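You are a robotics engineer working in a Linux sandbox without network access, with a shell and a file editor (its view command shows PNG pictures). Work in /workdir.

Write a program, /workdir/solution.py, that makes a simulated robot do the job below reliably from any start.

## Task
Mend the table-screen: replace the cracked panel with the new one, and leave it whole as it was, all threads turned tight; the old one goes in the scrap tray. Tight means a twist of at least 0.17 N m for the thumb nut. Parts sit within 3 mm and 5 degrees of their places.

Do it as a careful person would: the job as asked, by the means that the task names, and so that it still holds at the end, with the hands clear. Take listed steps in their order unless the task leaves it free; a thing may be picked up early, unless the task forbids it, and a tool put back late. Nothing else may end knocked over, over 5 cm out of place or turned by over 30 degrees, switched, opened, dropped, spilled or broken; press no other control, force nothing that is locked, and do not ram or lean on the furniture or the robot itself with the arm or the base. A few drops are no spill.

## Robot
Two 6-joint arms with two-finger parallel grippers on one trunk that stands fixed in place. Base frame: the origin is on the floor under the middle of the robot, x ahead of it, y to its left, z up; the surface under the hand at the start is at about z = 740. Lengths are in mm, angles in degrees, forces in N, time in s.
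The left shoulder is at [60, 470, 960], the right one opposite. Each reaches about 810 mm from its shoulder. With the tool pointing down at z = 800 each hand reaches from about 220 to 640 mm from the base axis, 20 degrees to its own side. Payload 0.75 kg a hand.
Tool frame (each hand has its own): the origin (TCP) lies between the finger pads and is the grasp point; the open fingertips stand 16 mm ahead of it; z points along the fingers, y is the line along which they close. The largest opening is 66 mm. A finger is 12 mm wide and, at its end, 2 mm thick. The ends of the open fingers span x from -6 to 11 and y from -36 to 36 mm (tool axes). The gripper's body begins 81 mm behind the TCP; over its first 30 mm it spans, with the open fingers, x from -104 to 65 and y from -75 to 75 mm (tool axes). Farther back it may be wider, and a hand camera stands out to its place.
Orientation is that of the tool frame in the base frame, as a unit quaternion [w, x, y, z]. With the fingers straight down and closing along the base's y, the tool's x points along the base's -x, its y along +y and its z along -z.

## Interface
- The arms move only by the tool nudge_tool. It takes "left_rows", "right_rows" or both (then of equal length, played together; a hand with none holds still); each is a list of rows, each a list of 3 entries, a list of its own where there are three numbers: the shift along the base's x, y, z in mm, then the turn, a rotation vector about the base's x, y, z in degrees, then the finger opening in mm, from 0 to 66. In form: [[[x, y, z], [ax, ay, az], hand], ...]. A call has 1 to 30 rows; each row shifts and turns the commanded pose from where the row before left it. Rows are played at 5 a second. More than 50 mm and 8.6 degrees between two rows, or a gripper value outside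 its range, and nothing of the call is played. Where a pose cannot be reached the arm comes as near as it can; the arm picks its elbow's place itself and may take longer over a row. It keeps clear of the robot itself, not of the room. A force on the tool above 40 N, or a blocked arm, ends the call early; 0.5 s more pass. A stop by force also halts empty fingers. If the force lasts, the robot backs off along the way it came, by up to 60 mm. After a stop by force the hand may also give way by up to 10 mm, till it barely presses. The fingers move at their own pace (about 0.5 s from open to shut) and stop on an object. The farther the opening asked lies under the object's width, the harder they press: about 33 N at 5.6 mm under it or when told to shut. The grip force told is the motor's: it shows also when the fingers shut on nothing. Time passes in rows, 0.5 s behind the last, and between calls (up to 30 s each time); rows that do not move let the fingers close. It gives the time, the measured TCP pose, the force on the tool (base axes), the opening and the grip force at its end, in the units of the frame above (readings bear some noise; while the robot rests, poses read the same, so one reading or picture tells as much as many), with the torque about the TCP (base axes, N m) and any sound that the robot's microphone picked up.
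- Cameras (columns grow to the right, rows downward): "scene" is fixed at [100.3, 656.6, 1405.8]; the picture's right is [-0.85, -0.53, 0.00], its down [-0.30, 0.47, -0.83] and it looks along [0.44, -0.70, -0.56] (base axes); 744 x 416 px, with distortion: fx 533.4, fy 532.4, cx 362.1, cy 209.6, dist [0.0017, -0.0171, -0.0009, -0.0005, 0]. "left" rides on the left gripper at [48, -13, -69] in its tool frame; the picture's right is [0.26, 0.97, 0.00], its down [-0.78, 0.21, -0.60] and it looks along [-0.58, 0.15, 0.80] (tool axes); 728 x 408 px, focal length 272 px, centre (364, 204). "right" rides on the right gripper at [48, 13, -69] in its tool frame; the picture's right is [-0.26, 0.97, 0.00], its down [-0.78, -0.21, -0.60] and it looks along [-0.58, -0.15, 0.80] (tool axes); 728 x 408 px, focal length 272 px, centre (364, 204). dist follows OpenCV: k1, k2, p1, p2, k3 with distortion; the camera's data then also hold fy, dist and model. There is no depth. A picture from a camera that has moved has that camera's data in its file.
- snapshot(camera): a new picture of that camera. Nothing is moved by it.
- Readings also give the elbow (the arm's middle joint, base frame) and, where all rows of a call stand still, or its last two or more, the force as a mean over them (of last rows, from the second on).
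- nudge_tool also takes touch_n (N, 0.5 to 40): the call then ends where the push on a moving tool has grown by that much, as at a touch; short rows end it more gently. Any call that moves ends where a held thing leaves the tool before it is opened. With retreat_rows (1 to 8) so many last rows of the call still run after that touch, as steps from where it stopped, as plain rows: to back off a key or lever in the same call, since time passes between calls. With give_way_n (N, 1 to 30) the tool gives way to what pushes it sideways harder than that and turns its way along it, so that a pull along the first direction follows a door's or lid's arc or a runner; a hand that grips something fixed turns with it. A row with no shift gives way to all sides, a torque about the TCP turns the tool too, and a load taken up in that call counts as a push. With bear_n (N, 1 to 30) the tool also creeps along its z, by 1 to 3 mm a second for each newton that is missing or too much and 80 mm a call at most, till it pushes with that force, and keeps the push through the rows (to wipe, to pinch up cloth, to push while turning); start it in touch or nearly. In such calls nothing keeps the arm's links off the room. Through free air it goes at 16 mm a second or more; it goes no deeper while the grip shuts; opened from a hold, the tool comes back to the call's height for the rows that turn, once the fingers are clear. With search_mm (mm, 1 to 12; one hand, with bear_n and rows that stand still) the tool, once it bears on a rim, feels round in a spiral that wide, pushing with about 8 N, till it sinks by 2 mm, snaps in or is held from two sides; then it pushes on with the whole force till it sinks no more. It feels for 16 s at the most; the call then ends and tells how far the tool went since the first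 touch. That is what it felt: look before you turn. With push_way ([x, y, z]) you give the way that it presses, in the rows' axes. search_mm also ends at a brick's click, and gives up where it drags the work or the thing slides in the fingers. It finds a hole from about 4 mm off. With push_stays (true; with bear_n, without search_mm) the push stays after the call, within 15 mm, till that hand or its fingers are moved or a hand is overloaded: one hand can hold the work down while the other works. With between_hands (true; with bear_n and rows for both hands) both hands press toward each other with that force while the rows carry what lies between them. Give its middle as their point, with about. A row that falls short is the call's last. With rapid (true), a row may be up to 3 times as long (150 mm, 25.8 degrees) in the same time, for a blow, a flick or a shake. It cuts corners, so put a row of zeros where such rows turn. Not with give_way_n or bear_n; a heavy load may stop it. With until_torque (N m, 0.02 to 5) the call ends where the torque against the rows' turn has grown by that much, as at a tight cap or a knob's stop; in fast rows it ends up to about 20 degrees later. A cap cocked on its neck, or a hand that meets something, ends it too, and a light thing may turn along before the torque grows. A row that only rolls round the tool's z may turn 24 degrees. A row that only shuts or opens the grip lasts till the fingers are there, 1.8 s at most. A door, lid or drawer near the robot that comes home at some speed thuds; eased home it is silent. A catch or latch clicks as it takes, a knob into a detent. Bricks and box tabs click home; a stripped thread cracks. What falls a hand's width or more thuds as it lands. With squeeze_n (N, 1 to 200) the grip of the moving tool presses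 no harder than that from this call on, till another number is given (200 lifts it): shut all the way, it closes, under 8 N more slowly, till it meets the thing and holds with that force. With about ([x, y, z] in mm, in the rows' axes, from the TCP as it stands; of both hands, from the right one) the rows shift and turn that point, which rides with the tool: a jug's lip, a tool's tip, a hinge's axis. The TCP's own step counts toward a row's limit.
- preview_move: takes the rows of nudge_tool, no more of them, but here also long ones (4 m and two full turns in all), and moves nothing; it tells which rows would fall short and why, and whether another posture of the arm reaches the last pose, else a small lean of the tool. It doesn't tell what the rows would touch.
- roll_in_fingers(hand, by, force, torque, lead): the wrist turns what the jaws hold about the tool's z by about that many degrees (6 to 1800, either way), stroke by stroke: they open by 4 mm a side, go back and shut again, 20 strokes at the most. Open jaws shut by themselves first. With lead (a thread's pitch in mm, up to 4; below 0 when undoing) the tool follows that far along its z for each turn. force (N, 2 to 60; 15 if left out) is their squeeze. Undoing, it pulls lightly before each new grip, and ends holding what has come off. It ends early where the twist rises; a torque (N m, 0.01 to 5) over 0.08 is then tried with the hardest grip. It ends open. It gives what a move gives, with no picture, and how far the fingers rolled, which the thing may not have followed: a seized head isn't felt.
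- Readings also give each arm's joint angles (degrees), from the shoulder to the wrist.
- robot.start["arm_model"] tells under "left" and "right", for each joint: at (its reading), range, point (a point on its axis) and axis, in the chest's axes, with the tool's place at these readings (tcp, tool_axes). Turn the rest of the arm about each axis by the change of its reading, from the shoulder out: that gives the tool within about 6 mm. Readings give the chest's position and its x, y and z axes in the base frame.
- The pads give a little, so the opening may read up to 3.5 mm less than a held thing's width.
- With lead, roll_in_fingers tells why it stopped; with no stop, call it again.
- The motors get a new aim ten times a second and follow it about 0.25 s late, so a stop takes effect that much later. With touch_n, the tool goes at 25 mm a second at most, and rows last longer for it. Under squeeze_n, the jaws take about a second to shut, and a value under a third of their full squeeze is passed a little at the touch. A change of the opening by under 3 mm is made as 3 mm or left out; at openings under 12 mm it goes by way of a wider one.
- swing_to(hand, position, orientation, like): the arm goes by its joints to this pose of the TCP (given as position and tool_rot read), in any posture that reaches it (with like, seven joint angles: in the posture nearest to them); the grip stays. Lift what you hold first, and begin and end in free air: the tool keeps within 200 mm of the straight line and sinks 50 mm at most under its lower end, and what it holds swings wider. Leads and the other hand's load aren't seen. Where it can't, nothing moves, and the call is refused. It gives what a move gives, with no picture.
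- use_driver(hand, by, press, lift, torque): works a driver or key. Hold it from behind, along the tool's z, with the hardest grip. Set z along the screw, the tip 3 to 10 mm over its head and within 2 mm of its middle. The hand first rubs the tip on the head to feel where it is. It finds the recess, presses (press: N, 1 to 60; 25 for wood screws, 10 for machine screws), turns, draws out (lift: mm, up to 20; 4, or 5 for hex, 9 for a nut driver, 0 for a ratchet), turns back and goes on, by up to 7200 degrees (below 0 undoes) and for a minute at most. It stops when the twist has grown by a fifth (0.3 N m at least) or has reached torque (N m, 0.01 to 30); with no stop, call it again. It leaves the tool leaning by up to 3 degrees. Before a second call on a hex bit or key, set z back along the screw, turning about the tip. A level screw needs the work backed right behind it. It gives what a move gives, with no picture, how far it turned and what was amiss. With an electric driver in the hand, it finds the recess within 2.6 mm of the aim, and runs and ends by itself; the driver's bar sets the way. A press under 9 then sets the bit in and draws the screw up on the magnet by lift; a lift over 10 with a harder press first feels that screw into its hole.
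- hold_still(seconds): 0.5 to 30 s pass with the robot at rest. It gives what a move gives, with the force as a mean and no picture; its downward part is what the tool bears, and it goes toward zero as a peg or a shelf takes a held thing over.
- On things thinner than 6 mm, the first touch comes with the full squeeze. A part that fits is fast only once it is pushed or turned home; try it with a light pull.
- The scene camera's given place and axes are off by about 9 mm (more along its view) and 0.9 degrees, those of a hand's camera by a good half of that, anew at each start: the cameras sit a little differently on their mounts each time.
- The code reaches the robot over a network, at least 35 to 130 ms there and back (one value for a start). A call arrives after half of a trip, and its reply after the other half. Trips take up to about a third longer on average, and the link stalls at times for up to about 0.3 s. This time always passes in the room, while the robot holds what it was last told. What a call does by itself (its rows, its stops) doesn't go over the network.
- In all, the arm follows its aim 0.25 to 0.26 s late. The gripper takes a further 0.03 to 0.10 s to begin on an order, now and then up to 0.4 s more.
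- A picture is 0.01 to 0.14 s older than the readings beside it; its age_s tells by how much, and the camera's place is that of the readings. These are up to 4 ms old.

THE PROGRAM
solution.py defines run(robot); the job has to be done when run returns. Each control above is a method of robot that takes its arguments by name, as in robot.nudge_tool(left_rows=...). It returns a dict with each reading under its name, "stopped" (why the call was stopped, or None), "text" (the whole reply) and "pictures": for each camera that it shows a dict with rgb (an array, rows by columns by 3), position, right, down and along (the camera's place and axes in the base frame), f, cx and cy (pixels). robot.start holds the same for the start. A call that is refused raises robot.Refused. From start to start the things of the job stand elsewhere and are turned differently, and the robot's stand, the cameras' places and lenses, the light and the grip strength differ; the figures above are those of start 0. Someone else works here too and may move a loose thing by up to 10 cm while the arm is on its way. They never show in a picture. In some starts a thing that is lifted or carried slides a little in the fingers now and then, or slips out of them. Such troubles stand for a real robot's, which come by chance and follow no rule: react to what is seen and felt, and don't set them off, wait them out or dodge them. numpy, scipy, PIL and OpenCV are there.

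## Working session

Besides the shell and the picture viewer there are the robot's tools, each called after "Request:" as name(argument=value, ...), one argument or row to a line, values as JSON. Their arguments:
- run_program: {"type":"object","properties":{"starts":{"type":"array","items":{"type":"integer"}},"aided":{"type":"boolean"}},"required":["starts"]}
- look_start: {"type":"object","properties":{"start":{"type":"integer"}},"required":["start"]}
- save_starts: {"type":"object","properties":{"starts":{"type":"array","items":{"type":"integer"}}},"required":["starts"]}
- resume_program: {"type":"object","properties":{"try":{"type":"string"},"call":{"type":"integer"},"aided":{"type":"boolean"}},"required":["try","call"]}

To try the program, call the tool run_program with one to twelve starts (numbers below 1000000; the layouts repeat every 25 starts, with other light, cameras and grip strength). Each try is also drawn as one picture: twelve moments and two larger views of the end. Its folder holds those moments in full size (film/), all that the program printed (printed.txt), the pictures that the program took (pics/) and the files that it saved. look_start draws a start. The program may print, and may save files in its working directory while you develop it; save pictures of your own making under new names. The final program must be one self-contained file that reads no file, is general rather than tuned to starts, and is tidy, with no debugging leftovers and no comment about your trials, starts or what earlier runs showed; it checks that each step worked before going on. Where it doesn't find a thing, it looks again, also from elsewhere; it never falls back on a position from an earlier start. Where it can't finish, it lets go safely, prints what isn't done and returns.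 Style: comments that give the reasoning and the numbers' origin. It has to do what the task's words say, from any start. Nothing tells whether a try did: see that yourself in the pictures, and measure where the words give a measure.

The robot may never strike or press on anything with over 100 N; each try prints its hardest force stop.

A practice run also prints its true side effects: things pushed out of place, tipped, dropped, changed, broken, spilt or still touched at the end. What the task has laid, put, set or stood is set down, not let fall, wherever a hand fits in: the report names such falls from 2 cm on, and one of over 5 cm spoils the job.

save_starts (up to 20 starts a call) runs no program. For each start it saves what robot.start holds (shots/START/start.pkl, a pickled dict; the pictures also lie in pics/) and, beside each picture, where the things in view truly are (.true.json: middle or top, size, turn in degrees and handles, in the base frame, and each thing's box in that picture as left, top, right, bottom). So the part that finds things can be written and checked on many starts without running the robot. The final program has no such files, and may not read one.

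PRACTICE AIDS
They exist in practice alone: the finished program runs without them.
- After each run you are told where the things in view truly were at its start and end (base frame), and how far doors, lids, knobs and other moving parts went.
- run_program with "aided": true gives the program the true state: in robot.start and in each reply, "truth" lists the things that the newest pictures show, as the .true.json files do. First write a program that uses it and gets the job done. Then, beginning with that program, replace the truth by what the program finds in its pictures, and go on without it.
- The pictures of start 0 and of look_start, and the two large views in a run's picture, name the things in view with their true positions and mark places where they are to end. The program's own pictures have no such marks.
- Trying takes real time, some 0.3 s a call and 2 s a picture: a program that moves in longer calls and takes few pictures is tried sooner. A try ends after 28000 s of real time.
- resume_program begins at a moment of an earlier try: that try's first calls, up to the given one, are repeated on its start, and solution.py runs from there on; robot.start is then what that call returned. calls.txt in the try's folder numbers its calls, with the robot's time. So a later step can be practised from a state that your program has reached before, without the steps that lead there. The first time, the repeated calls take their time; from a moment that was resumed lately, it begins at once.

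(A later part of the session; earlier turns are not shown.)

```bash
cd /workdir; cat src/f_work.py
```

```text
# ---------------------------------------------------------------------------------------------
# Looking, travelling, picking and placing
# ---------------------------------------------------------------------------------------------
def eye_pose(camera, target, heading, pitch, distance):
    """The tool's pose that has the target 20 degrees over the picture's middle, clear of the fingers."""
    sight = turn(UP * heading) @ turn([0, pitch, 0])
    axes = sight @ turn([0, -20, 0]) @ np.array([[0, 0, 1], [1, 0, 0], [0, 1, 0]])
    return pose(target - distance * sight[:, 0], axes) @ inv(camera.mount)


def room(tool, load, obstacles, spare=0):
    """The least gap round a hand's solids (tool frame) at this pose, the table included, which it may touch."""
    moving = [(prism, tool @ frame) for prism, frame in load]
    lowest = min(apply(frame, prism.corners)[:, 2].min() for prism, frame in moving)
    return min(clearance(moving, obstacles) - spare, lowest - TABLE + 2)


def hand(opening):
    return [(prism, np.eye(4)) for prism in gripper_shape(round(opening))]


def table_grid(middle, half, step=10.0):
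    """Places on the table round a point, as far as the arms can reach."""
    x, y = np.meshgrid(*(np.arange(m - h, m + h + 1, step) for m, h in zip(middle, half)))
    return np.c_[x.ravel(), y.ravel(), np.full(x.size, TABLE)][x.ravel() < 650]


class Worker:
    """The two arms among the things."""

    def __init__(self, robot, things):
        self.arms = [Arm(robot, "left"), Arm(robot, "right")]
        self.scene = Scene(robot, self.arms, things)

    def other(self, arm):
        return self.arms[arm is self.arms[0]]

    def held(self, arm):
        return next((thing for thing in self.scene.things if thing.parent is arm), None)

    def by_nearness(self, point):
        return sorted(self.arms, key=lambda arm: norm(arm.shoulder - point))

    # -- travelling --

    def load(self, arm):
        things = [thing for thing in self.scene.things if thing.rides_on(arm)]
        to_tool = inv(arm.world())
        return hand(arm.width) + [(prism, to_tool @ frame) for prism, frame in self.scene.solids(things)]

    def obstacles(self, arm, *but):
        things = [thing for thing in self.scene.things if not any(map(thing.rides_on, (arm, *but)))]
        return self.scene.solids(things, [self.other(arm)]) + [(PLATFORM, np.eye(4))]

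    @staticmethod
    def home(arm):
        """High up on the arm's own side, out of the other arm's way."""
        return pose((240, 330 * arm.side, 1080), DOWN)

    @staticmethod
    def raised(arm, tool, by):
        """The pose so much higher, drawn toward the shoulder as far as the reach demands."""
        tool = shifted(tool, UP * by)
        for _ in range(20):
            if arm.stretch(tool) > REACH:
                inward = (arm.shoulder - tool[:3, 3]) * [1, 1, 0]
                tool = shifted(tool, 10 * inward / norm(inward))
        return tool

    def route(self, arm, goal, spare=25.0):
        """A path to the goal that keeps so far from everything (less only over its ends), or None."""
        here, load, obstacles = arm.world(), self.load(arm), self.obstacles(arm)
        ends = [(tool[:3, 3], min(room(tool, load, obstacles), spare) - 3) for tool in (here, goal)]

        def clear(q):
            tool = arm.tool_at(q)
            need = min(spare, *(gap + 0.15 * norm((tool[:3, 3] - place) * [1, 1, 0.1]) for place, gap in ends))
            return room(tool, load, obstacles) >= need

        def exits(tool):
            """Ways out of a tight spot: up, or first toward the robot, or first back along the fingers."""
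            starts = [[], [shifted(tool, (-50, 0, 0))], [tool @ pose(-UP * 50)]]
            ways = [start + [self.raised(arm, (start or [tool])[0], by)] * (by > 0)
                    for start in starts for by in (0, 60, 170)]
            ways = [[arm.posture(stop) for stop in way] for way in ways]
            return [way for way in ways if all(q is not None for q in way)]

        def length(stops):
            return sum(15 + norm((b - a) * [1, 1, 1, 0.3, 0.3, 0.1]) for a, b in zip([arm.q] + stops, stops))

        end = arm.posture(goal)
        if end is None:
            return None
        ways = [out + middle + over[::-1] + [end] for out in exits(here) for over in exits(goal)
                for middle in ([], [arm.posture(self.home(arm))])]
        legs = {}
        for stops in sorted(ways, key=length):
            path = [arm.q]
            for start, stop in zip([arm.q] + stops, stops):
                key = (*start, *stop)
                if key not in legs:
                    leg = arm.joint_path(start, stop)
                    free = all(clear(q) and clear((q + last) / 2) for q, last in zip(leg, [start] + leg))
                    legs[key] = leg if free else None
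                if legs[key] is None:
                    break
                path += legs[key]
            else:
                return path[1:]
        return None

    def travel(self, arm, goal):
        path = self.route(arm, goal) or self.route(arm, goal, 8)
        if path is None:
            raise Trouble(f"the {arm.name} arm has no free way to {np.round(goal[:3, 3])}")
        arm.follow(path)

    def retire(self, arm):
        if norm(between(arm.world(), self.home(arm))) > 30:
            self.travel(arm, self.home(arm))

    # -- looking --

    def face(self, arm, target, heading=0.0, pitch=52.0, distance=340.0, keep_out=(), thing=None):
        """Take the hand to where it sees the target as nearly like this as it can. False if nowhere.

        The robot's platform may not hide it, nor may other things if it is a thing itself.
        """
        load, obstacles = self.load(arm), self.obstacles(arm) + list(keep_out)
        others = self.scene.solids([other for other in self.scene.things
                                    if thing and not other.rides_on(thing) and other.shape[0].paint != NOTHING])
        others.append((PLATFORM, np.eye(4)))
        changes = product((0, 15, -15, 30, -30, 50, -50, 75, -75), (0, 10, -10, 22), (0, 50, -50, 110))
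        for change in sorted(changes, key=lambda c: norm(np.divide(c, (25, 12, 60)))):
            tool = eye_pose(arm.camera, target, *np.add((heading, pitch, distance), change))
            eye = inv(tool @ arm.camera.mount)
            rays = apply(eye, target + 15 * np.r_[np.eye(3), -np.eye(3)[:2]])
            if (arm.stretch(tool) < REACH and room(tool, load, obstacles) > 35
                    and first_hit([(prism, eye @ frame) for prism, frame in others], rays)[0].min() > 0.92
                    and arm.posture(tool) is not None):
                path = self.route(arm, tool)
                if path is not None:
                    arm.follow(path)
                    return True
        return False

    @staticmethod
    def good_side(thing):
        """The heading from which to look at a thing: a thin plate shows best from 45 degrees."""
        return wrap(yaw_of(thing.world()) + 45, 90) if thing.breadth < 5 else 0.0

    def spot(self, arm, thing, near=None):
        """Seek a thing on the table from where the hand is. Gives its likely place and if it is sure."""
        shot = self.scene.shoot(arm)
        places = table_grid((420, 0), (220, 650), 14) if near is None else table_grid(near[:2], (140, 140))
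        where, area, shown = self.scene.guess(arm, shot, thing, places)
        if area < 60:
            return None, False
        where = self.scene.shelved(arm, thing, where)
        lies = [np.eye(4)] if not thing.fallen else NUT_LIES[1::3] if thing.lies is NUT_LIES else thing.lies
        found = shown > 0.85 and any(self.scene.confirm(arm, shot, thing, where @ lie) for lie in lies)
        if found:
            self.scene.note_table(arm, shot)
        return apply(thing.world() if found else where, thing.middle), found

    def search(self, thing):
        """Find a thing on the table: where it is thought to be, and else along the whole table."""
        hint, aims = None, []
        if thing.placed():
            hint, heading = apply(thing.world(), thing.middle), self.good_side(thing)
            aims = [(hint, wrap(heading + more, 135)) for more in (0, 45, -45)]
        aims += [(np.array([400, y, TABLE + 50]), 0) for y in (0, 250, -250, 450, -450)]
        aims += [(np.array([270, y, TABLE]), 0) for y in (0, 300, -300)]  # those views miss the front edge
        for count, (target, heading) in enumerate(aims):
            arms = sorted(self.by_nearness(target), key=lambda arm: self.held(arm) is not None)
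            near = hint if count == 0 else None
            # What is glimpsed at a picture's border, or edge-on, is then looked at squarely.
            for _ in range(3):
                arm = next((arm for arm in arms if self.make_way(arm)
                            and self.face(arm, target, heading, thing=None if near is None else thing)), None)
                if arm is None:
                    break
                near, found = self.spot(arm, thing, near)
                if found and norm(near - target) < 90 and not thing.edge_on(arm):
                    return arm
                heading = self.good_side(thing) if found else wrap(heading + 40, 135)
                if near is None:
                    break
                target = near
        thing.fallen = bool(thing.lies)
        raise Trouble(f"the {thing.name} is nowhere to be seen")

    def make_way(self, arm):
        """Send the other arm home, if it is free to go."""
        if self.held(self.other(arm)) is None:
            self.retire(self.other(arm))
        return True

    def see(self, arm, *things):
        """Look at these things and at all that they stand on. Raises Trouble if they aren't there."""
        roots = list(dict.fromkeys(thing.root() for thing in things))
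        if self.scene.look(arm, *roots):
            return
        for root in roots:
            self.scene.unsettle(root, 8, 6)
        if not self.scene.look(arm, *roots):
            raise Trouble(f"the {' or the '.join(root.name for root in roots)} isn't seen where it should be")

    def locate(self, arm, thing, distance=300.0):
        """Make sure of where a thing is, with this arm if it can, as someone may have moved it."""
        root = thing.root()
        self.make_way(arm)
        if root.placed():
            self.scene.unsettle(root, 3, 2)
            if (self.face(arm, apply(root.world(), root.middle), self.good_side(root), distance=distance, thing=root)
                    and self.scene.look(arm, root)):
                self.scene.note_table(arm, self.scene.shot)
                return
        self.search(root)
        self.make_way(arm)

    def study(self, thing, distance):
        """See from close by and from three sides how a fallen thing lies."""
        scene, marks, views = self.scene, 0, 0
        lies = [upright(0, 0, 0, yaw_of(thing.world())) @ lie for lie in thing.lies]
        for heading, pitch in ((-45, 50), (45, 50), (0, 65)):
            target = apply(thing.world(), thing.middle)
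            for arm in self.by_nearness(target):
                if self.make_way(arm) and self.face(arm, target, heading, pitch, distance, thing=thing):
                    shot = scene.shoot(arm)
                    more, poses = scene.rate_lies(arm, shot, thing, lies)
                    marks, views = marks + more, views + 1
                    scene.put(thing, None, poses[marks.argmax()], [0.01] * 6)
                    scene.unsettle(thing, 3, 5)
                    scene.fit(arm, shot, [thing])
                    log('lie', marks.argmax(), np.sort(marks)[-4:], np.argsort(marks)[-4:], short(thing.world()), truth('thumb nut' if 'nut' in thing.name else 'crest rail'))
                    break
        if np.max(marks) <= SURE_OF_NUT * views:
            raise Trouble(f"the {thing.name} isn't seen well enough to tell how it lies")

    # -- picking and placing --

    def reach_round(self, arm, thing, grip, opening, heights):
        """Bring the open fingers down round a thing, looking at it from each of these heights."""
        self.make_way(arm)
        arm.grip(opening)
        for count, height in enumerate(heights):
            goal = thing.world() @ grip @ pose(-UP * height)
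            if count == 0:
                self.travel(arm, goal)
            else:
                arm.line(goal, 60)
            self.scene.unsettle(thing.root(), 2, 1)
            self.see(arm, thing)
        arm.line(thing.world() @ grip, 40)
        arm.settle(thing.world() @ grip, 1.0)

    def clasp(self, arm, thing, width, force=200):
        """Shut the fingers on a thing, which reads up to 3.5 mm thinner than it is."""
        arm.grip(0, force)
        if not np.min(width) - 4.5 < arm.width < np.max(width) + 2:
            raise Trouble(f"the fingers shut to {arm.width} mm on the {thing.name}")

    def take(self, arm, thing, grip):
        """From now on, reckon the pose of a thing in the fingers from the hand's."""
        self.scene.hand_over(thing, arm, [1, 1, 1, 1, 1, 1])
        # The pads centre the thing between them and turn it square to themselves.
        twist = turn_of(thing.pose[:3, :3] @ grip[:3, :3]) * [0, 1, 0]
        thing.pose = pose(apply(thing.pose, grip[:3, 3]) * [1, 0, 1], turn(twist)) @ inv(grip)

    def bring(self, arm, where):
        """The tool's pose that has the held thing there."""
        return where @ inv(self.held(arm).pose)

    def rise(self, arm, by, speed=80.0):
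        arm.line(shifted(arm.world(), UP * by), speed, learn=self.held(arm) is None)

    @staticmethod
    def back_off(arm, by):
        arm.line(arm.world() @ pose(-UP * by), 80)

    def bare_gap(self):
        """For each cell of the table's map, the way to the nearest one that isn't known to be bare."""
        return 10 * cv2.distanceTransform(np.uint8(self.scene.bare > 0.5), cv2.DIST_L2, 5) - 5

    def on_bare(self, gaps, points):
        cell = (points[..., :2] - self.scene.cells[0, 0, :2]) / 10
        return map_coordinates(gaps, np.moveaxis(cell, -1, 0), order=1)
```

```bash
cd /workdir; cat src/e_scene.py
```

```text
# ---------------------------------------------------------------------------------------------
# What is where: one Kalman filter over both arms' errors and the poses of all things
# ---------------------------------------------------------------------------------------------
# How far the joints' readings are off (the wrist's most), and what a constant offset leaves
# unexplained at the tool from one posture to the next. Both were measured with the cameras.
OFFSET_DOUBT = [1.5, 1.2, 1.5, 3.5, 3.0, 3.5]
SLACK_DOUBT = [0.3, 0.3, 0.25, 0.9, 0.9, 0.9]
# Things that are in place show 0.7 to 1.0 of their outline, misplaced ones under 0.5. A nut on the
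# table may show less, as its shadow has its colour, but nothing else there could pass for it.
SURE, SURE_OF_NUT = 0.6, 0.45


def on_table(shift, yaw):
    """Doubt about a thing that stands upright on the table."""
    return [0.1, 0.1, yaw, shift, shift, 0.3]


class Thing:
    """A rigid thing. Its pose is kept in the frame of what bears it: table, hand or stand."""

    def __init__(self, name, shape, rest=None, yaws=range(0, 180, 9), lies=()):
        self.name, self.shape = name, shape
        self.rest = np.eye(4) if rest is None else rest  # its pose on the table, but for place and turn
        self.yaws = yaws                                 # the turns that look different
        self.lies = lies                                 # how it may come to rest after a fall
        corners = np.concatenate([prism.corners for prism in shape])
        self.middle = (corners.min(0) + corners.max(0)) / 2
        self.breadth = np.ptp(corners, axis=0)[:2].min() / 2
        self.parent, self.pose = None, None
        self.fallen = False  # it may lie any way up, or is held so that it first has to be set down
        self.shelves = []    # low things on which it may come to lie

    def world(self):
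        return self.pose if self.parent is None else self.parent.world() @ self.pose

    def lowest(self):
        return min(apply(self.world(), prism.corners)[:, 2].min() for prism in self.shape)

    def placed(self):
        return self.pose is not None and (not isinstance(self.parent, Thing) or self.parent.placed())

    def root(self):
        """The thing that rests on the table or in a hand and bears this one, or this one itself."""
        return self.parent.root() if isinstance(self.parent, Thing) else self

    def edge_on(self, arm):
        """If this is a plate, and the arm's camera is within 12 degrees of its plane."""
        sight = (inv(self.world()) @ arm.world() @ arm.camera.mount)[:3, 3] - self.middle
        return self.breadth < 5 and abs(sight[0]) < 0.2 * norm(sight)

    def rides_on(self, other):
        return other in (self, self.parent) or (isinstance(self.parent, Thing) and self.parent.rides_on(other))


class Scene:
    def __init__(self, robot, arms, things):
        self.robot, self.arms, self.things = robot, arms, things
        self.slot = {arm: 12 * k for k, arm in enumerate(arms)}
        self.slot.update({thing: 12 * len(arms) + 6 * k for k, thing in enumerate(things)})
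        self.cov = np.diag(np.square((OFFSET_DOUBT + SLACK_DOUBT) * len(arms) + [1.0] * 6 * len(things)))
        self.random = np.random.default_rng(0)
        self.cells = np.stack(np.meshgrid(np.arange(150, 700, 10.0), np.arange(-700, 800, 10.0), TABLE,
                                          indexing="ij"), -1)[:, :, 0]
        self.bare = np.zeros(self.cells.shape[:2], np.float32)  # where bare table has been seen
        self.shot, self.shares = None, {}  # the last look, and how much of each thing's outline it showed

    def group(self, thing):
        """The thing, and all that rides on it."""
        return [thing] + [other for other in self.things if other is not thing and other.rides_on(thing)]

    def put(self, thing, parent, where, doubt):
        """Start a thing's pose anew, in its parent's frame."""
        block = slice(self.slot[thing], self.slot[thing] + 6)
        self.cov[block], self.cov[:, block] = 0, 0
        thing.parent, thing.pose = parent, where
        self.loosen(thing, doubt)

    def hand_over(self, thing, parent, doubt):
        where = thing.world()
        self.put(thing, parent, where if parent is None else inv(parent.world()) @ where, doubt)

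    def loosen(self, thing, doubt, frame=None):
        """A thing may have moved by about so much, in its own axes or in those of this frame."""
        block = slice(self.slot[thing], self.slot[thing] + 6)
        axes = np.eye(6) if frame is None else carry(inv(thing.world()) @ frame)
        self.cov[block, block] += axes @ np.diag(np.square(doubt)) @ axes.T

    def unsettle(self, thing, shift, spin):
        """A thing may have slid by about so much: on the table, or else between the finger pads."""
        if thing.parent in self.arms and thing.world()[2, 3] > TABLE + 8:
            self.loosen(thing, [spin / 5, spin, spin / 5, shift, shift / 8, shift], thing.parent.world())
        else:
            self.loosen(thing, on_table(shift, spin), pose(thing.world()[:3, 3]))

    def age(self):
        """The farther an arm has moved, the less its last picture says about its slack."""
        for arm in self.arms:
            kept = np.exp(-arm.travel / 40)
            block = slice(self.slot[arm] + 6, self.slot[arm] + 12)
            self.cov[block] *= kept
            self.cov[:, block] *= kept
            self.cov[block, block] += (1 - kept ** 2) * np.diag(np.square(SLACK_DOUBT))
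            arm.slack = twisted(np.eye(4), kept * between(np.eye(4), arm.slack))
            arm.travel = 0.0

    def sway(self, frame):
        """The twist (base frame) of an arm's tool or a thing for each entry of the state."""
        if frame is None:
            return np.zeros((6, len(self.cov)))
        at, where = self.slot[frame], frame.world()
        if isinstance(frame, Thing):
            out = self.sway(frame.parent)
            out[:, at:at + 6] = carry(where)
        else:
            out = self.sway(None)
            tool, slopes = frame.forward(frame.q + frame.offsets)
            out[:, at:at + 6] = carry(pose(tool[:3, 3])) @ slopes
            out[:, at + 6:at + 12] = carry(where)
        return out

    def state(self):
        return ([(arm.offsets, arm.slack) for arm in self.arms], [thing.pose for thing in self.things])

    def set_state(self, state, change):
        for arm, (offsets, slack) in zip(self.arms, state[0]):
            at = self.slot[arm]
            arm.offsets, arm.slack = offsets + change[at:at + 6], twisted(slack, change[at + 6:at + 12])
        for thing, where in zip(self.things, state[1]):
            at = self.slot[thing]
            thing.pose = None if where is None else twisted(where, change[at:at + 6])

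    def shoot(self, arm):
        picture = self.robot.snapshot(camera=arm.name)["pictures"][arm.name]
        return Shot(arm.camera, picture["rgb"], arm.width)

    def outline(self, arm, shot, things):
        """The outline of these things in the picture, and for each of its points the thing."""
        eye = inv(arm.world() @ arm.camera.mount)
        owners, solids = [], []
        for thing in self.things:
            if thing.placed() and thing.shape[0].paint != NOTHING:
                frame = eye @ thing.world()
                shape, (before, beside, _) = thing.shape, inv(frame)[:3, 3]
                if thing.edge_on(arm):
                    shape = PANEL_FROM_ABOVE if abs(beside) < PANEL_HALF + 20 else shape
                elif thing.breadth < 5 and thing in things and thing.root() is thing:
                    shape = shape + FLOWERS[np.sign(before)]
                owners += [thing] * len(shape)
                solids += [(prism, frame) for prism in shape]
        wanted = [k for k, thing in enumerate(owners) if thing in things and solids[k][0].trust]
        for other in self.arms:
            if other is not arm:
                solids += [(prism, eye @ other.world()) for prism in gripper_shape(round(other.width))]
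        outline = Outline(shot, solids, wanted)
        return outline, np.array([things.index(owners[k]) for k in outline.solid], int)

    def relative(self, arm, thing):
        """The thing's twist as the arm's camera sees it, for each entry of the state."""
        return carry(inv(arm.world() @ arm.camera.mount)) @ (self.sway(thing) - self.sway(arm))

    def seek(self, arm, shot, thing, things, near):
        """The change of state that lays a thing's outline best on its paint, within the doubt."""
        outline, _ = self.outline(arm, shot, [other for other in things if other.rides_on(thing)])
        if len(outline.points) < 5:
            return np.zeros(len(self.cov))
        pick = np.linspace(0, len(outline.points) - 1, min(120, len(outline.points))).astype(int)
        points, normals, paints = outline.points[pick], outline.normals[pick], outline.paint[pick]
        weight = (outline.sign * outline.weight)[pick] / outline.weight[pick].sum()
        middle = pose(points.mean(0))
        view = carry(inv(middle)) @ self.relative(arm, thing)
        doubt = view @ self.cov @ view.T + 1e-6 * np.eye(6)
        slope = arm.camera.slope(points, normals) @ carry(middle)
        best, spread = np.zeros(6), 1.5 * doubt
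        if near:
            # The thing lies on its paint already; just its depth and its turn are still open.
            spread = inv(inv(spread) + np.diag(1 / np.array([8, 8, 8, 12, 12, 30.0]) ** 2))
        for _ in range(6):
            # Candidates are drawn closer and closer round the best, on less and less blur.
            blur = np.sqrt(np.mean(((slope @ spread) * slope).sum(1)))
            if blur < 1.2:
                break
            twists = self.random.multivariate_normal(best, spread, 2500)
            moved = np.einsum("kij,nj->kni", turn(twists[:, :3]), points - middle[:3, 3])
            pixels = arm.camera.pixel(moved + middle[:3, 3] + twists[:, None, 3:])
            score = -0.004 * ((twists @ inv(doubt)) * twists).sum(1)
            width = np.clip(blur / 6, 1.0, 4.0)
            for paint in np.unique(paints):
                soft, these = cv2.GaussianBlur(shot.paint[paint], (0, 0), width), paints == paint
                at, way = pixels[:, these], (1.5 + width) * normals[these]
                score += (sample(soft, at - way) - sample(soft, at + way)) * shot.free(at, 0) @ weight[these]
            top = twists[np.argsort(-score)[:25]]
            best, spread = top[:3].mean(0), 0.7 * np.cov(top.T) + 0.05 * spread
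        return self.cov @ view.T @ np.linalg.solve(doubt, best)

    def refine(self, arm, shot, things, start, change):
        """Draw the outlines onto the picture's edges, beginning with this change of the state.

        Gives a mark, the change, what the picture adds to the knowledge of the state (None if it
        doesn't bear the things out) and the share of each thing's outline that it shows.
        """
        known = inv(self.cov)
        for reach in (6, 4, 2.5, 2, 2):
            self.set_state(start, change)
            outline, owner = self.outline(arm, shot, things)
            if not len(owner):
                return -np.inf, change, None, dict.fromkeys(things, 0.0)
            way, found = shot.find_edges(outline, reach)
            slope = arm.camera.slope(outline.points, outline.normals)
            rows = np.zeros((len(way), len(change)))
            for k, thing in enumerate(things):
                rows[owner == k] = slope[owner == k] @ self.relative(arm, thing)
            step = np.zeros(len(change))
            for _ in range(3):
                # Edges are found to 0.2 px, but errors of the shapes are common to many points,
                # so each counts as 0.7 px; and points far off the fit count less and less.
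                miss = way - rows @ step
                trust = found * outline.weight / 0.7 ** 2 / (1 + (3 * miss / reach) ** 2)
                gained = rows.T @ (rows * trust[:, None])
                step = np.linalg.solve(known + gained, rows.T @ (trust * way) - known @ change)
            change = change + step
        weight = outline.weight
        borne = weight * found * (np.abs(way - rows @ step) < 1.2)
        # Less than about 25 px of outline says too little to call a thing found.
        share = borne.sum() / max(weight.sum(), 5)
        fits = share > (SURE_OF_NUT if all(thing.shape[0].paint == BRASS for thing in things) else SURE)
        for root in {thing.root() for thing in things}:
            own = np.array([thing.root() is root for thing in things])[owner]
            fits &= borne[own].sum() + 3 > (weight[own].sum() + 3) / 2
            if root.parent is None:
                # A rail that was pushed along its length still fits but for its ends.
                ways = slope[own, 3:] @ (inv(arm.world() @ arm.camera.mount) @ root.world())[:3, :3]
                ways = np.square(ways[:, :2] / norm(ways, axis=1, keepdims=True))
                fits &= (borne[own] @ ways + 1 > (weight[own] @ ways + 1) / 3).all()
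        shares = {thing: borne[owner == k].sum() / max(weight[owner == k].sum(), 5) for k, thing in enumerate(things)}
        DEV.setdefault('cands', {})[id(shares)] = share, {thing: weight[owner == k].sum() for k, thing in enumerate(things)}, np.sqrt(change @ known @ change)  # DEV
        return share - 0.002 * change @ known @ change, change, gained if fits else None, shares

    def fit(self, arm, shot, things, near=False):
        """Fit the things' outlines to a picture. If it doesn't bear them out, nothing is changed."""
        self.age()
        start, sought = self.state(), np.zeros(len(self.cov))
        for thing in things:
            if thing.root() is thing:
                sought += self.seek(arm, shot, thing, things, near)
                self.set_state(start, sought)
        # Paint alone may mislead, so the poses as they were thought to be get their chance too.
        _, change, gained, self.shares = max(
            (self.refine(arm, shot, things, start, change) for change in (sought, 0 * sought)), key=lambda fit: fit[0])
        self.share, self.seen, self.surprise = DEV.pop('cands', {}).get(id(self.shares), (0, self.shares, 0))  # DEV
        if gained is None:
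            self.set_state(start, 0 * change)
            return False
        self.set_state(start, change)
        cov = inv(inv(self.cov) + gained)
        self.cov = (cov + cov.T) / 2
        return True

    def look(self, arm, *things):
        """Take a picture and fit these things, with all that rides on them. True if they fit."""
        self.shot = self.shoot(arm)
        return self.fit(arm, self.shot, [other for thing in things for other in self.group(thing)])

    def covered(self, arm, shot, things):
        """The pixels behind the hand's own fingers, the other gripper or one of these things."""
        eye, mask = inv(arm.world() @ arm.camera.mount), shot.mask.copy()
        for prism, frame in self.solids(things, [other for other in self.arms if other is not arm]):
            points = apply(eye @ frame, np.r_[prism.corners, prism.points])
            points = points[points[:, 2] > 15]
            if len(points) > 2:
                cv2.fillConvexPoly(mask, cv2.convexHull(np.int32(arm.camera.pixel(points))), 1)
        return cv2.dilate(mask, np.ones((5, 5), np.uint8))

    def note_table(self, arm, shot):
        """Enter into the map where the picture shows bare table, and where something else."""
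        points = apply(inv(arm.world() @ arm.camera.mount), self.cells)
        pixels = arm.camera.pixel(points)
        seen = shot.free(pixels) & (points[..., 2] > 20) & (norm(points, axis=2) < 650)
        seen &= sample(self.covered(arm, shot, self.things), pixels) == 0
        # The median wipes out specks of paint, which are up to 8 mm wide.
        wood = cv2.medianBlur(np.uint8(255 * shot.paint[WOOD]), 13) / 255
        self.bare[seen] = sample(wood, pixels)[seen]

    def guess(self, arm, shot, thing, places):
        """Try a thing at all these places on the table: where do its paints agree best?

        Gives the pose, the area that agrees (pixels) and the share of it that is in view there.
        """
        eye = inv(arm.world() @ arm.camera.mount)
        places = places[np.abs(arm.camera.pixel(apply(eye, places)) / arm.camera.size - 0.5).max(1) < 0.6]
        places = places[places[:, 0] > TABLE_FRONT + max(part.breadth for part in self.group(thing))]
        if not len(places):
            return None, 0.0, 0.0
        before = thing.parent, thing.pose
        thing.parent, thing.pose = None, thing.rest
        group = self.group(thing)
        patches = [(prism.paint, *prism.patches(self.random), frame)
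                   for prism, frame in self.solids(group) if prism.trust]
        thing.parent, thing.pose = before
        points = np.concatenate([apply(frame, at) for _, at, _, frame in patches])
        areas = np.concatenate([area @ frame[:3, :3].T for _, _, area, frame in patches])
        paints = np.concatenate([[paint] * len(at) for paint, at, _, _ in patches])
        # A pixel counts for its own paint, and against where it has none of the group's paints.
        alien = 1 - np.max([shot.paint[paint] for paint in set(paints)], 0)
        free = 1 - self.covered(arm, shot, [])
        free[[0, -1]], free[:, [0, -1]] = 0, 0
        others = [other for other in self.things if other not in group + thing.shelves]
        open_to_it = free * (1 - self.covered(arm, shot, others))
        maps = np.zeros((OTHER,) + free.shape, np.float32)
        for paint in set(paints):
            maps[paint] = cv2.GaussianBlur(shot.paint[paint] - alien, (0, 0), 2) * open_to_it
        if points[:, 2].max() < 35:
            # Round a low thing its paint has to end, or else any wide dark patch would do as the tray.
            angles = np.arange(40) * 9 * RAD
            ring = np.c_[np.cos(angles), np.sin(angles), 0 * angles]
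            ring *= (np.abs(points).max(0) * 1.2 + 8) / np.abs(ring).max(1, keepdims=True)
            points, paints = np.r_[points, ring], np.r_[paints, [NOTHING] * len(ring)]
            areas = np.r_[areas, np.tile(UP * np.maximum(areas[:, 2], 0).sum() / len(ring), (len(ring), 1))]
            maps[NOTHING] = cv2.GaussianBlur(alien - 1, (0, 0), 2) * free
        origins, best = apply(eye, places), (None, 0.0, 0.0)
        for yaw in thing.yaws:
            axes = eye[:3, :3] @ turn(UP * yaw)
            at = np.float32(origins[:, None] + points @ axes.T)
            size = np.maximum(-(at * (areas @ axes.T)).sum(2), 0) / np.maximum(at[..., 2], 50) ** 3
            column, row = np.int32(np.clip(arm.camera.pixel(at) + 0.5, 0, arm.camera.size - 1)).T
            scores = (maps[paints[:, None], row, column] * size.T).sum(0) * arm.camera.f ** 2
            if thing.breadth < 5:
                # Walls and floors may have a panel's colour too, but they have no flower.
                flowers = origins[:, None] + apply(thing.rest, BLOOM) @ axes.T
                scores *= 0.1 + 0.9 * ramp(shot.petals(flowers), 0.02, 0.15)
            k = scores.argmax()
            if scores[k] > best[1]:
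                best = (upright(*places[k], yaw) @ thing.rest, scores[k],
                        np.average(free[row[:, k], column[:, k]], weights=size[k] * (paints != NOTHING)))
        return best

    def shelved(self, arm, thing, where):
        """A thing that seems to lie in or behind a low one lies on it, so much nearer to the camera."""
        eye, middle = inv(arm.world() @ arm.camera.mount), apply(where, thing.middle)
        solids = [(prism, eye @ shifted(frame, UP * thing.middle[2])) for prism, frame in self.solids(thing.shelves)]
        depth = min(1.0, first_hit(solids, apply(eye, [middle]))[0][0])
        return shifted(where, (1 - depth) * (inv(eye)[:3, 3] - middle))

    def rate_lies(self, arm, shot, thing, lies):
        """How well a picture bears out each way in which a thing may lie there, and the poses that fit best."""
        self.age()
        place, marks, poses = (*apply(thing.world(), thing.middle)[:2], thing.lowest()), [], []
        circle = turn(np.outer(range(0, 360, 30), UP))[:, 0]
        for lie in lies:
            self.put(thing, None, shifted(lie, place), [0.01] * 6)
            self.unsettle(thing, 5, 6)
            start = self.state()
            marks.append(self.refine(arm, shot, [thing], start, self.seek(arm, shot, thing, [thing], False))[0])
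            poses.append(thing.pose)
            if thing.lies is NUT_LIES:
                # Upright or upside down, the outline is just the head's; but the dark bore is elsewhere.
                view = inv(arm.world() @ arm.camera.mount) @ thing.pose
                facing = -view[:3, 2] @ view[:3, 3] / norm(view[:3, 3])
                view = view @ pose(UP * NUT_HIGH * (facing > 0))
                inner, outer = (sample(shot.rgb.sum(2), arm.camera.pixel(apply(view, radius * circle))).mean() + 10
                                for radius in (1.7, 4.5))
                marks[-1] += 0.25 * np.clip(np.log(outer / inner), 0, 1.5) * (abs(facing) > 0.4)
            self.set_state(start, np.zeros(len(self.cov)))
        log('  lies', np.array(marks))
        return np.maximum(marks, 0), poses

    def confirm(self, arm, shot, thing, where):
        """Fit a thing that was guessed to rest there on the table. True if it does."""
        self.age()
        parent, state, cov = thing.parent, self.state(), self.cov.copy()
        self.put(thing, None, where, [0.01] * 6)
        self.unsettle(thing, 30, 10)
        if self.fit(arm, shot, self.group(thing), near=True):
            flower = apply(inv(arm.world() @ arm.camera.mount) @ thing.world(), BLOOM)
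            if thing.breadth > 5 or shot.petals(flower) > 0.05:
                return True
        thing.parent, self.cov = parent, cov
        self.set_state(state, np.zeros(len(cov)))
        return False

    def solids(self, things, arms=()):
        """All prisms of these things and grippers, each with its pose."""
        out = [(prism, thing.world()) for thing in things if thing.placed() for prism in thing.shape]
        return out + [(prism, arm.world()) for arm in arms for prism in gripper_shape(round(arm.width))]


def clearance(moving, fixed, enough=40.0):
    """About the least gap between two sets of solids; below 0 where they meet."""
    least = enough
    if not fixed:
        return least
    middles = np.array([apply(frame, prism.middle) for prism, frame in fixed])
    radii = np.array([prism.radius for prism, _ in fixed])
    for prism, frame in moving:
        apart = norm(middles - apply(frame, prism.middle), axis=1) - radii - prism.radius
        for k in np.flatnonzero(apart < least):
            other, other_frame = fixed[k]
            relative = inv(other_frame) @ frame
            # One face of the other prism with all corners well beyond it settles the matter.
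            if (apply(relative, prism.corners) @ other.normals.T - other.levels).min(0).max() < least:
                least = min(least, other.gap(apply(relative, prism.points)).min(),
                            prism.gap(apply(inv(relative), other.points)).min())
    return least
```

```bash
cd /workdir; cat dev/e9.py; cat dev/lib.py; ls runs/054_start159 | head -80
```

```text
def report(job):
    log('EST',*[f"{AB.get(t.name,t.name)}{short(t.world())}" for t in job.scene.things if t.placed() and t.parent is None and t.name not in('leaflet','holder')])
STOP=open('/workdir/dev/stop.txt').read().split()
DROPS=eval(open('/workdir/dev/drops.txt').read() or '{}')
class Stop(BaseException): pass
def begin_step(job,step):
    DEV['steps']=DEV.get('steps',0)+1; DEV['job']=job
    if step[0].__name__ in STOP and DEV['steps']>1: raise Stop
    checkpoint(job,f"{DEV['rec'].n}"); log('STEP',step[0].__name__,*[getattr(a,'name','') for a in step[1:]])
def note_trouble(job,e):
    import traceback
    if not isinstance(e,Trouble): log(traceback.format_exc())
    log('TROUBLE',e); DEV['troubles']=DEV.get('troubles',0)+1; job.shaken=True; checkpoint(job,f"{DEV['rec'].n}t")
    if DEV['troubles']>2 and not os.path.exists('/workdir/dev/nolimit'): raise Stop
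_travel=Worker.travel
def travel_dropping(self,arm,goal):
    thing=self.held(arm)
    if thing is not None:
        count=self.__dict__.setdefault('carries',{}); key=AB.get(thing.name,thing.name)+('+' if self.new.parent is self.stand else '-'); count[key]=count.get(key,0)+1
        if key in DROPS and count[key]==1:
            path=self.route(arm,goal) or self.route(arm,goal,8)
            part=DROPS[key] if DROPS[key] is not None else np.random.default_rng().uniform(*((0.1,0.5) if '+' in key else (0.3,0.9)))
            arm.follow(path[:max(1,int(part*len(path)))]); log('TEST DROP',key,part,short(thing.world()))
            w=arm.width; arm.grip(min(66,w+12)); arm.grip(0); raise Trouble('test drop')
    _travel(self,arm,goal)
Worker.travel=travel_dropping
def exp(robot):
    global Job
    if robot.start.get('time',0)>0:
        job=restore(robot,open('/workdir/dev/resume.txt').read().strip())
        real=Job
        def once(r):
            global Job
            Job=real; return job
        Job=once
    else:
        DEV['rec']=Rec(robot)
        if 'by_new' in DROPS:
            c=truth('new panel'); key=DROPS['by_new'].get(tuple(int(v) for v in c[0][0][:2])) if c else None
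            DROPS.clear(); DROPS.update({k:None for k in (key or '').split()}); log('DROPS',DROPS)
    try: real_run(DEV['rec'])
    except Stop: print('stopped')
    report(DEV['job'])

# ---- rail rescue tests ----
_next=Job.next_step
def test_pose(self,arm,kind,rng):
    rail=self.rail; S=self.stand.world(); gaps=self.bare_gap(); others=self.obstacles(arm)
    for k in range(1500):
        yaw=rng.normal(0,3)+180*rng.integers(2); y=S[1,3]+rng.uniform(-170,230)
        if kind=='edge': x,z,roll=rng.uniform(244,250),7,17
        elif kind=='near': x,z,roll=S[0,3]-rng.uniform(58,80),7,-17; y=S[1,3]+rng.uniform(-120,120)
        elif kind=='high': x,z,roll=rng.uniform(275,290),rng.uniform(90,170),-rng.uniform(25,65); y=S[1,3]+rng.uniform(-60,60)
        else: x,z,roll=rng.uniform(280,450),rng.uniform(30,70),rng.choice([-1,1])*rng.uniform(58,68); yaw=rng.uniform(0,360); y=S[1,3]+rng.uniform(-100,420)
        where=pose((x,y,TABLE+z),turn([0,roll,0])@turn(UP*yaw)) if kind!='side' else upright(x,y,TABLE+z,yaw)@pose(axes=turn([0,roll,0]))
        flat=upright(x,y,TABLE,yaw)
        if kind=='side' and self.on_bare(gaps,apply(flat,[(0,-100,0),(0,0,0),(0,100,0)])).min()<25: continue
        if clearance([(p,flat) for p in rail.shape],others)<(12 if kind=='side' else 4): continue
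        tool=self.bring(arm,where)
        if arm.stretch(tool)>REACH-5 or not arm.reaches(tool) or room(tool,hand(40),others)<1 or not arm.smooth([shifted(tool,UP*40),tool]): continue
        path=self.route(arm,shifted(tool,UP*40),12)
        if path: return path,tool,flat
def test_drop(self,arm):
    rng=np.random.default_rng(int(abs(self.stand.world()[0,3])*1000)+self.tests); kinds=KINDS[self.tests]; self.tests+=1; rail=self.rail
    self.make_way(arm)
    for kind in kinds.split():
        got=test_pose(self,arm,kind,rng)
        if got: break
    else:
        log('TEST none for',kind); return
    path,tool,flat=got
    arm.follow(path); arm.line(tool,40); arm.settle(tool,1.5); log('TEST DROP',kind,short(rail.world()))
    arm.grip(66 if kind in('side','high') else 44); self.back_off(arm,45)
    self.scene.put(rail,None,shifted(flat,(*rng.normal(0,15,2),0)),on_table(30,30)); rail.fallen=kind in('side','high'); arm.grip(RAIL_OPEN); self.search(rail)
    log('TEST lies',truth('crest rail'),'est',short(rail.world()))
Job.test_drop=test_drop
KINDS=['side high','side high','edge near','high']
def next_test(self):
    rail=self.rail
    if not hasattr(self,'tests'):
        if rail.parent not in self.arms or self.shaken: return _next(self)
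        self.tests=0
    if self.shaken: return self.recover,
    if rail.parent in self.arms:
        if rail.fallen: return self.park,rail.parent
        log('TEST held',truth('crest rail'),short(rail.world()))
        if self.tests>=len(KINDS): raise Stop
        return self.test_drop,rail.parent
    return self.fetch,rail
Job.next_step=next_test
import sys,glob,pickle,types
exec(''.join(open(f).read() for f in sorted(glob.glob('/workdir/src/*.py')))+open('/workdir/dev/harness.py').read(),globals())
class Fake:
    def __init__(s,n): s.start=pickle.load(open(f'/workdir/shots/{n}/start.pkl','rb')); s.Refused=Exception
def loadfit(path):
    class U(pickle.Unpickler):
        def find_class(s,m,n): return globals()[n] if n in globals() and not m.startswith(('numpy','scipy','builtins')) else super().find_class(m,n)
    sc,ai,ti,png=U(open(path,'rb')).load(); arm=sc.arms[ai]; DEV['rec']=sc.robot
    if not hasattr(arm.camera,'table'): arm.camera.table=ref_of(int(path.split('start')[1].split('/')[0]),arm.name)
    [setattr(t,'shape',holder_shape()) for t in sc.things if t.name=='holder']
    return sc,arm,Shot(arm.camera,cv2.imdecode(png,1),arm.width),[sc.things[k] for k in ti]

@lru_cache
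def ref_of(n,name): return Arm(Fake(n),name).camera.table
def loadjob(path):
    register(); return restore(None,path)
import json,os
@lru_cache
def table_of(d,name):
    n=int(d.split('start')[1]); ks=(0,3,5) if name=='left' else (0,10,12)
    if not os.path.exists(f'{d}/pics/{ks[2]:03d}_{name}.png') or not os.path.exists(f'{d}/pics/{ks[1]:03d}_{name}.png'): d=pickle.load(open('/tmp/best.pkl','rb'))[n]
    shots=[]
    for k in ks:
        j=json.load(open(f'{d}/pics/{k:03d}_{name}.json')); rgb=cv2.imread(f'{d}/pics/{k:03d}_{name}.png')[...,::-1]
        shots.append((rgb,pose(j['position'],Rotation.from_matrix(np.c_[j['right'],j['down'],j['along']]).as_matrix())))
    cam=Camera(dict(j,rgb=rgb),shots[-1][1]); cam.learn_table(shots); return cam.table
def loadfit2(path):
    sc,arm,shot,things=loadfit(path); arm.camera.table=table_of(os.path.dirname(os.path.abspath(path)),arm.name)
    return sc,arm,Shot(arm.camera,np.uint8(shot.rgb),arm.width),things
L0014_01r.jpg
L0014_01r.pkl
L0016_02r.jpg
L0016_02r.pkl
L0018_03r.jpg
L0018_03r.pkl
L0021_04l.jpg
L0021_04l.pkl
L0023_05l.jpg
L0023_05l.pkl
L0028_06r.jpg
L0028_06r.pkl
L0031_07l.jpg
L0031_07l.pkl
L0034_08r.jpg
L0034_08r.pkl
L0037_09r.jpg
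L0037_09r.pkl
L0044_10r.jpg
L0044_10r.pkl
L0049_11r.jpg
L0049_11r.pkl
L0052_12l.jpg
L0052_12l.pkl
L0055_13l.jpg
L0055_13l.pkl
L0059_14l.jpg
L0059_14l.pkl
L0066_15l.jpg
L0066_15l.pkl
L0071_16l.jpg
L0071_16l.pkl
L0077_17l.jpg
L0077_17l.pkl
L0082_18l.jpg
L0082_18l.pkl
L0087_19l.jpg
L0087_19l.pkl
L0095_20l.jpg
L0095_20l.pkl
L0101_21l.jpg
L0101_21l.pkl
L0106_22l.jpg
L0106_22l.pkl
L0116_23l.jpg
L0116_23l.pkl
L0120_24r.jpg
L0120_24r.pkl
L0123_25r.jpg
L0123_25r.pkl
L0127_26r.jpg
L0127_26r.pkl
L0133_27r.jpg
L0133_27r.pkl
L0138_28r.jpg
L0138_28r.pkl
L0145_29r.jpg
L0145_29r.pkl
L0150_30r.jpg
L0150_30r.pkl
L0156_31r.jpg
L0156_31r.pkl
L0161_32r.jpg
L0161_32r.pkl
L0168_33r.jpg
L0168_33r.pkl
L0176_34r.jpg
L0176_34r.pkl
L0186_35r.jpg
L0186_35r.pkl
L0190_36l.jpg
L0190_36l.pkl
L0193_37l.jpg
L0193_37l.pkl
L0198_38l.jpg
L0198_38l.pkl
L0206_39l.jpg
L0206_39l.pkl
L0208_40l.jpg
L0208_40l.pkl
```

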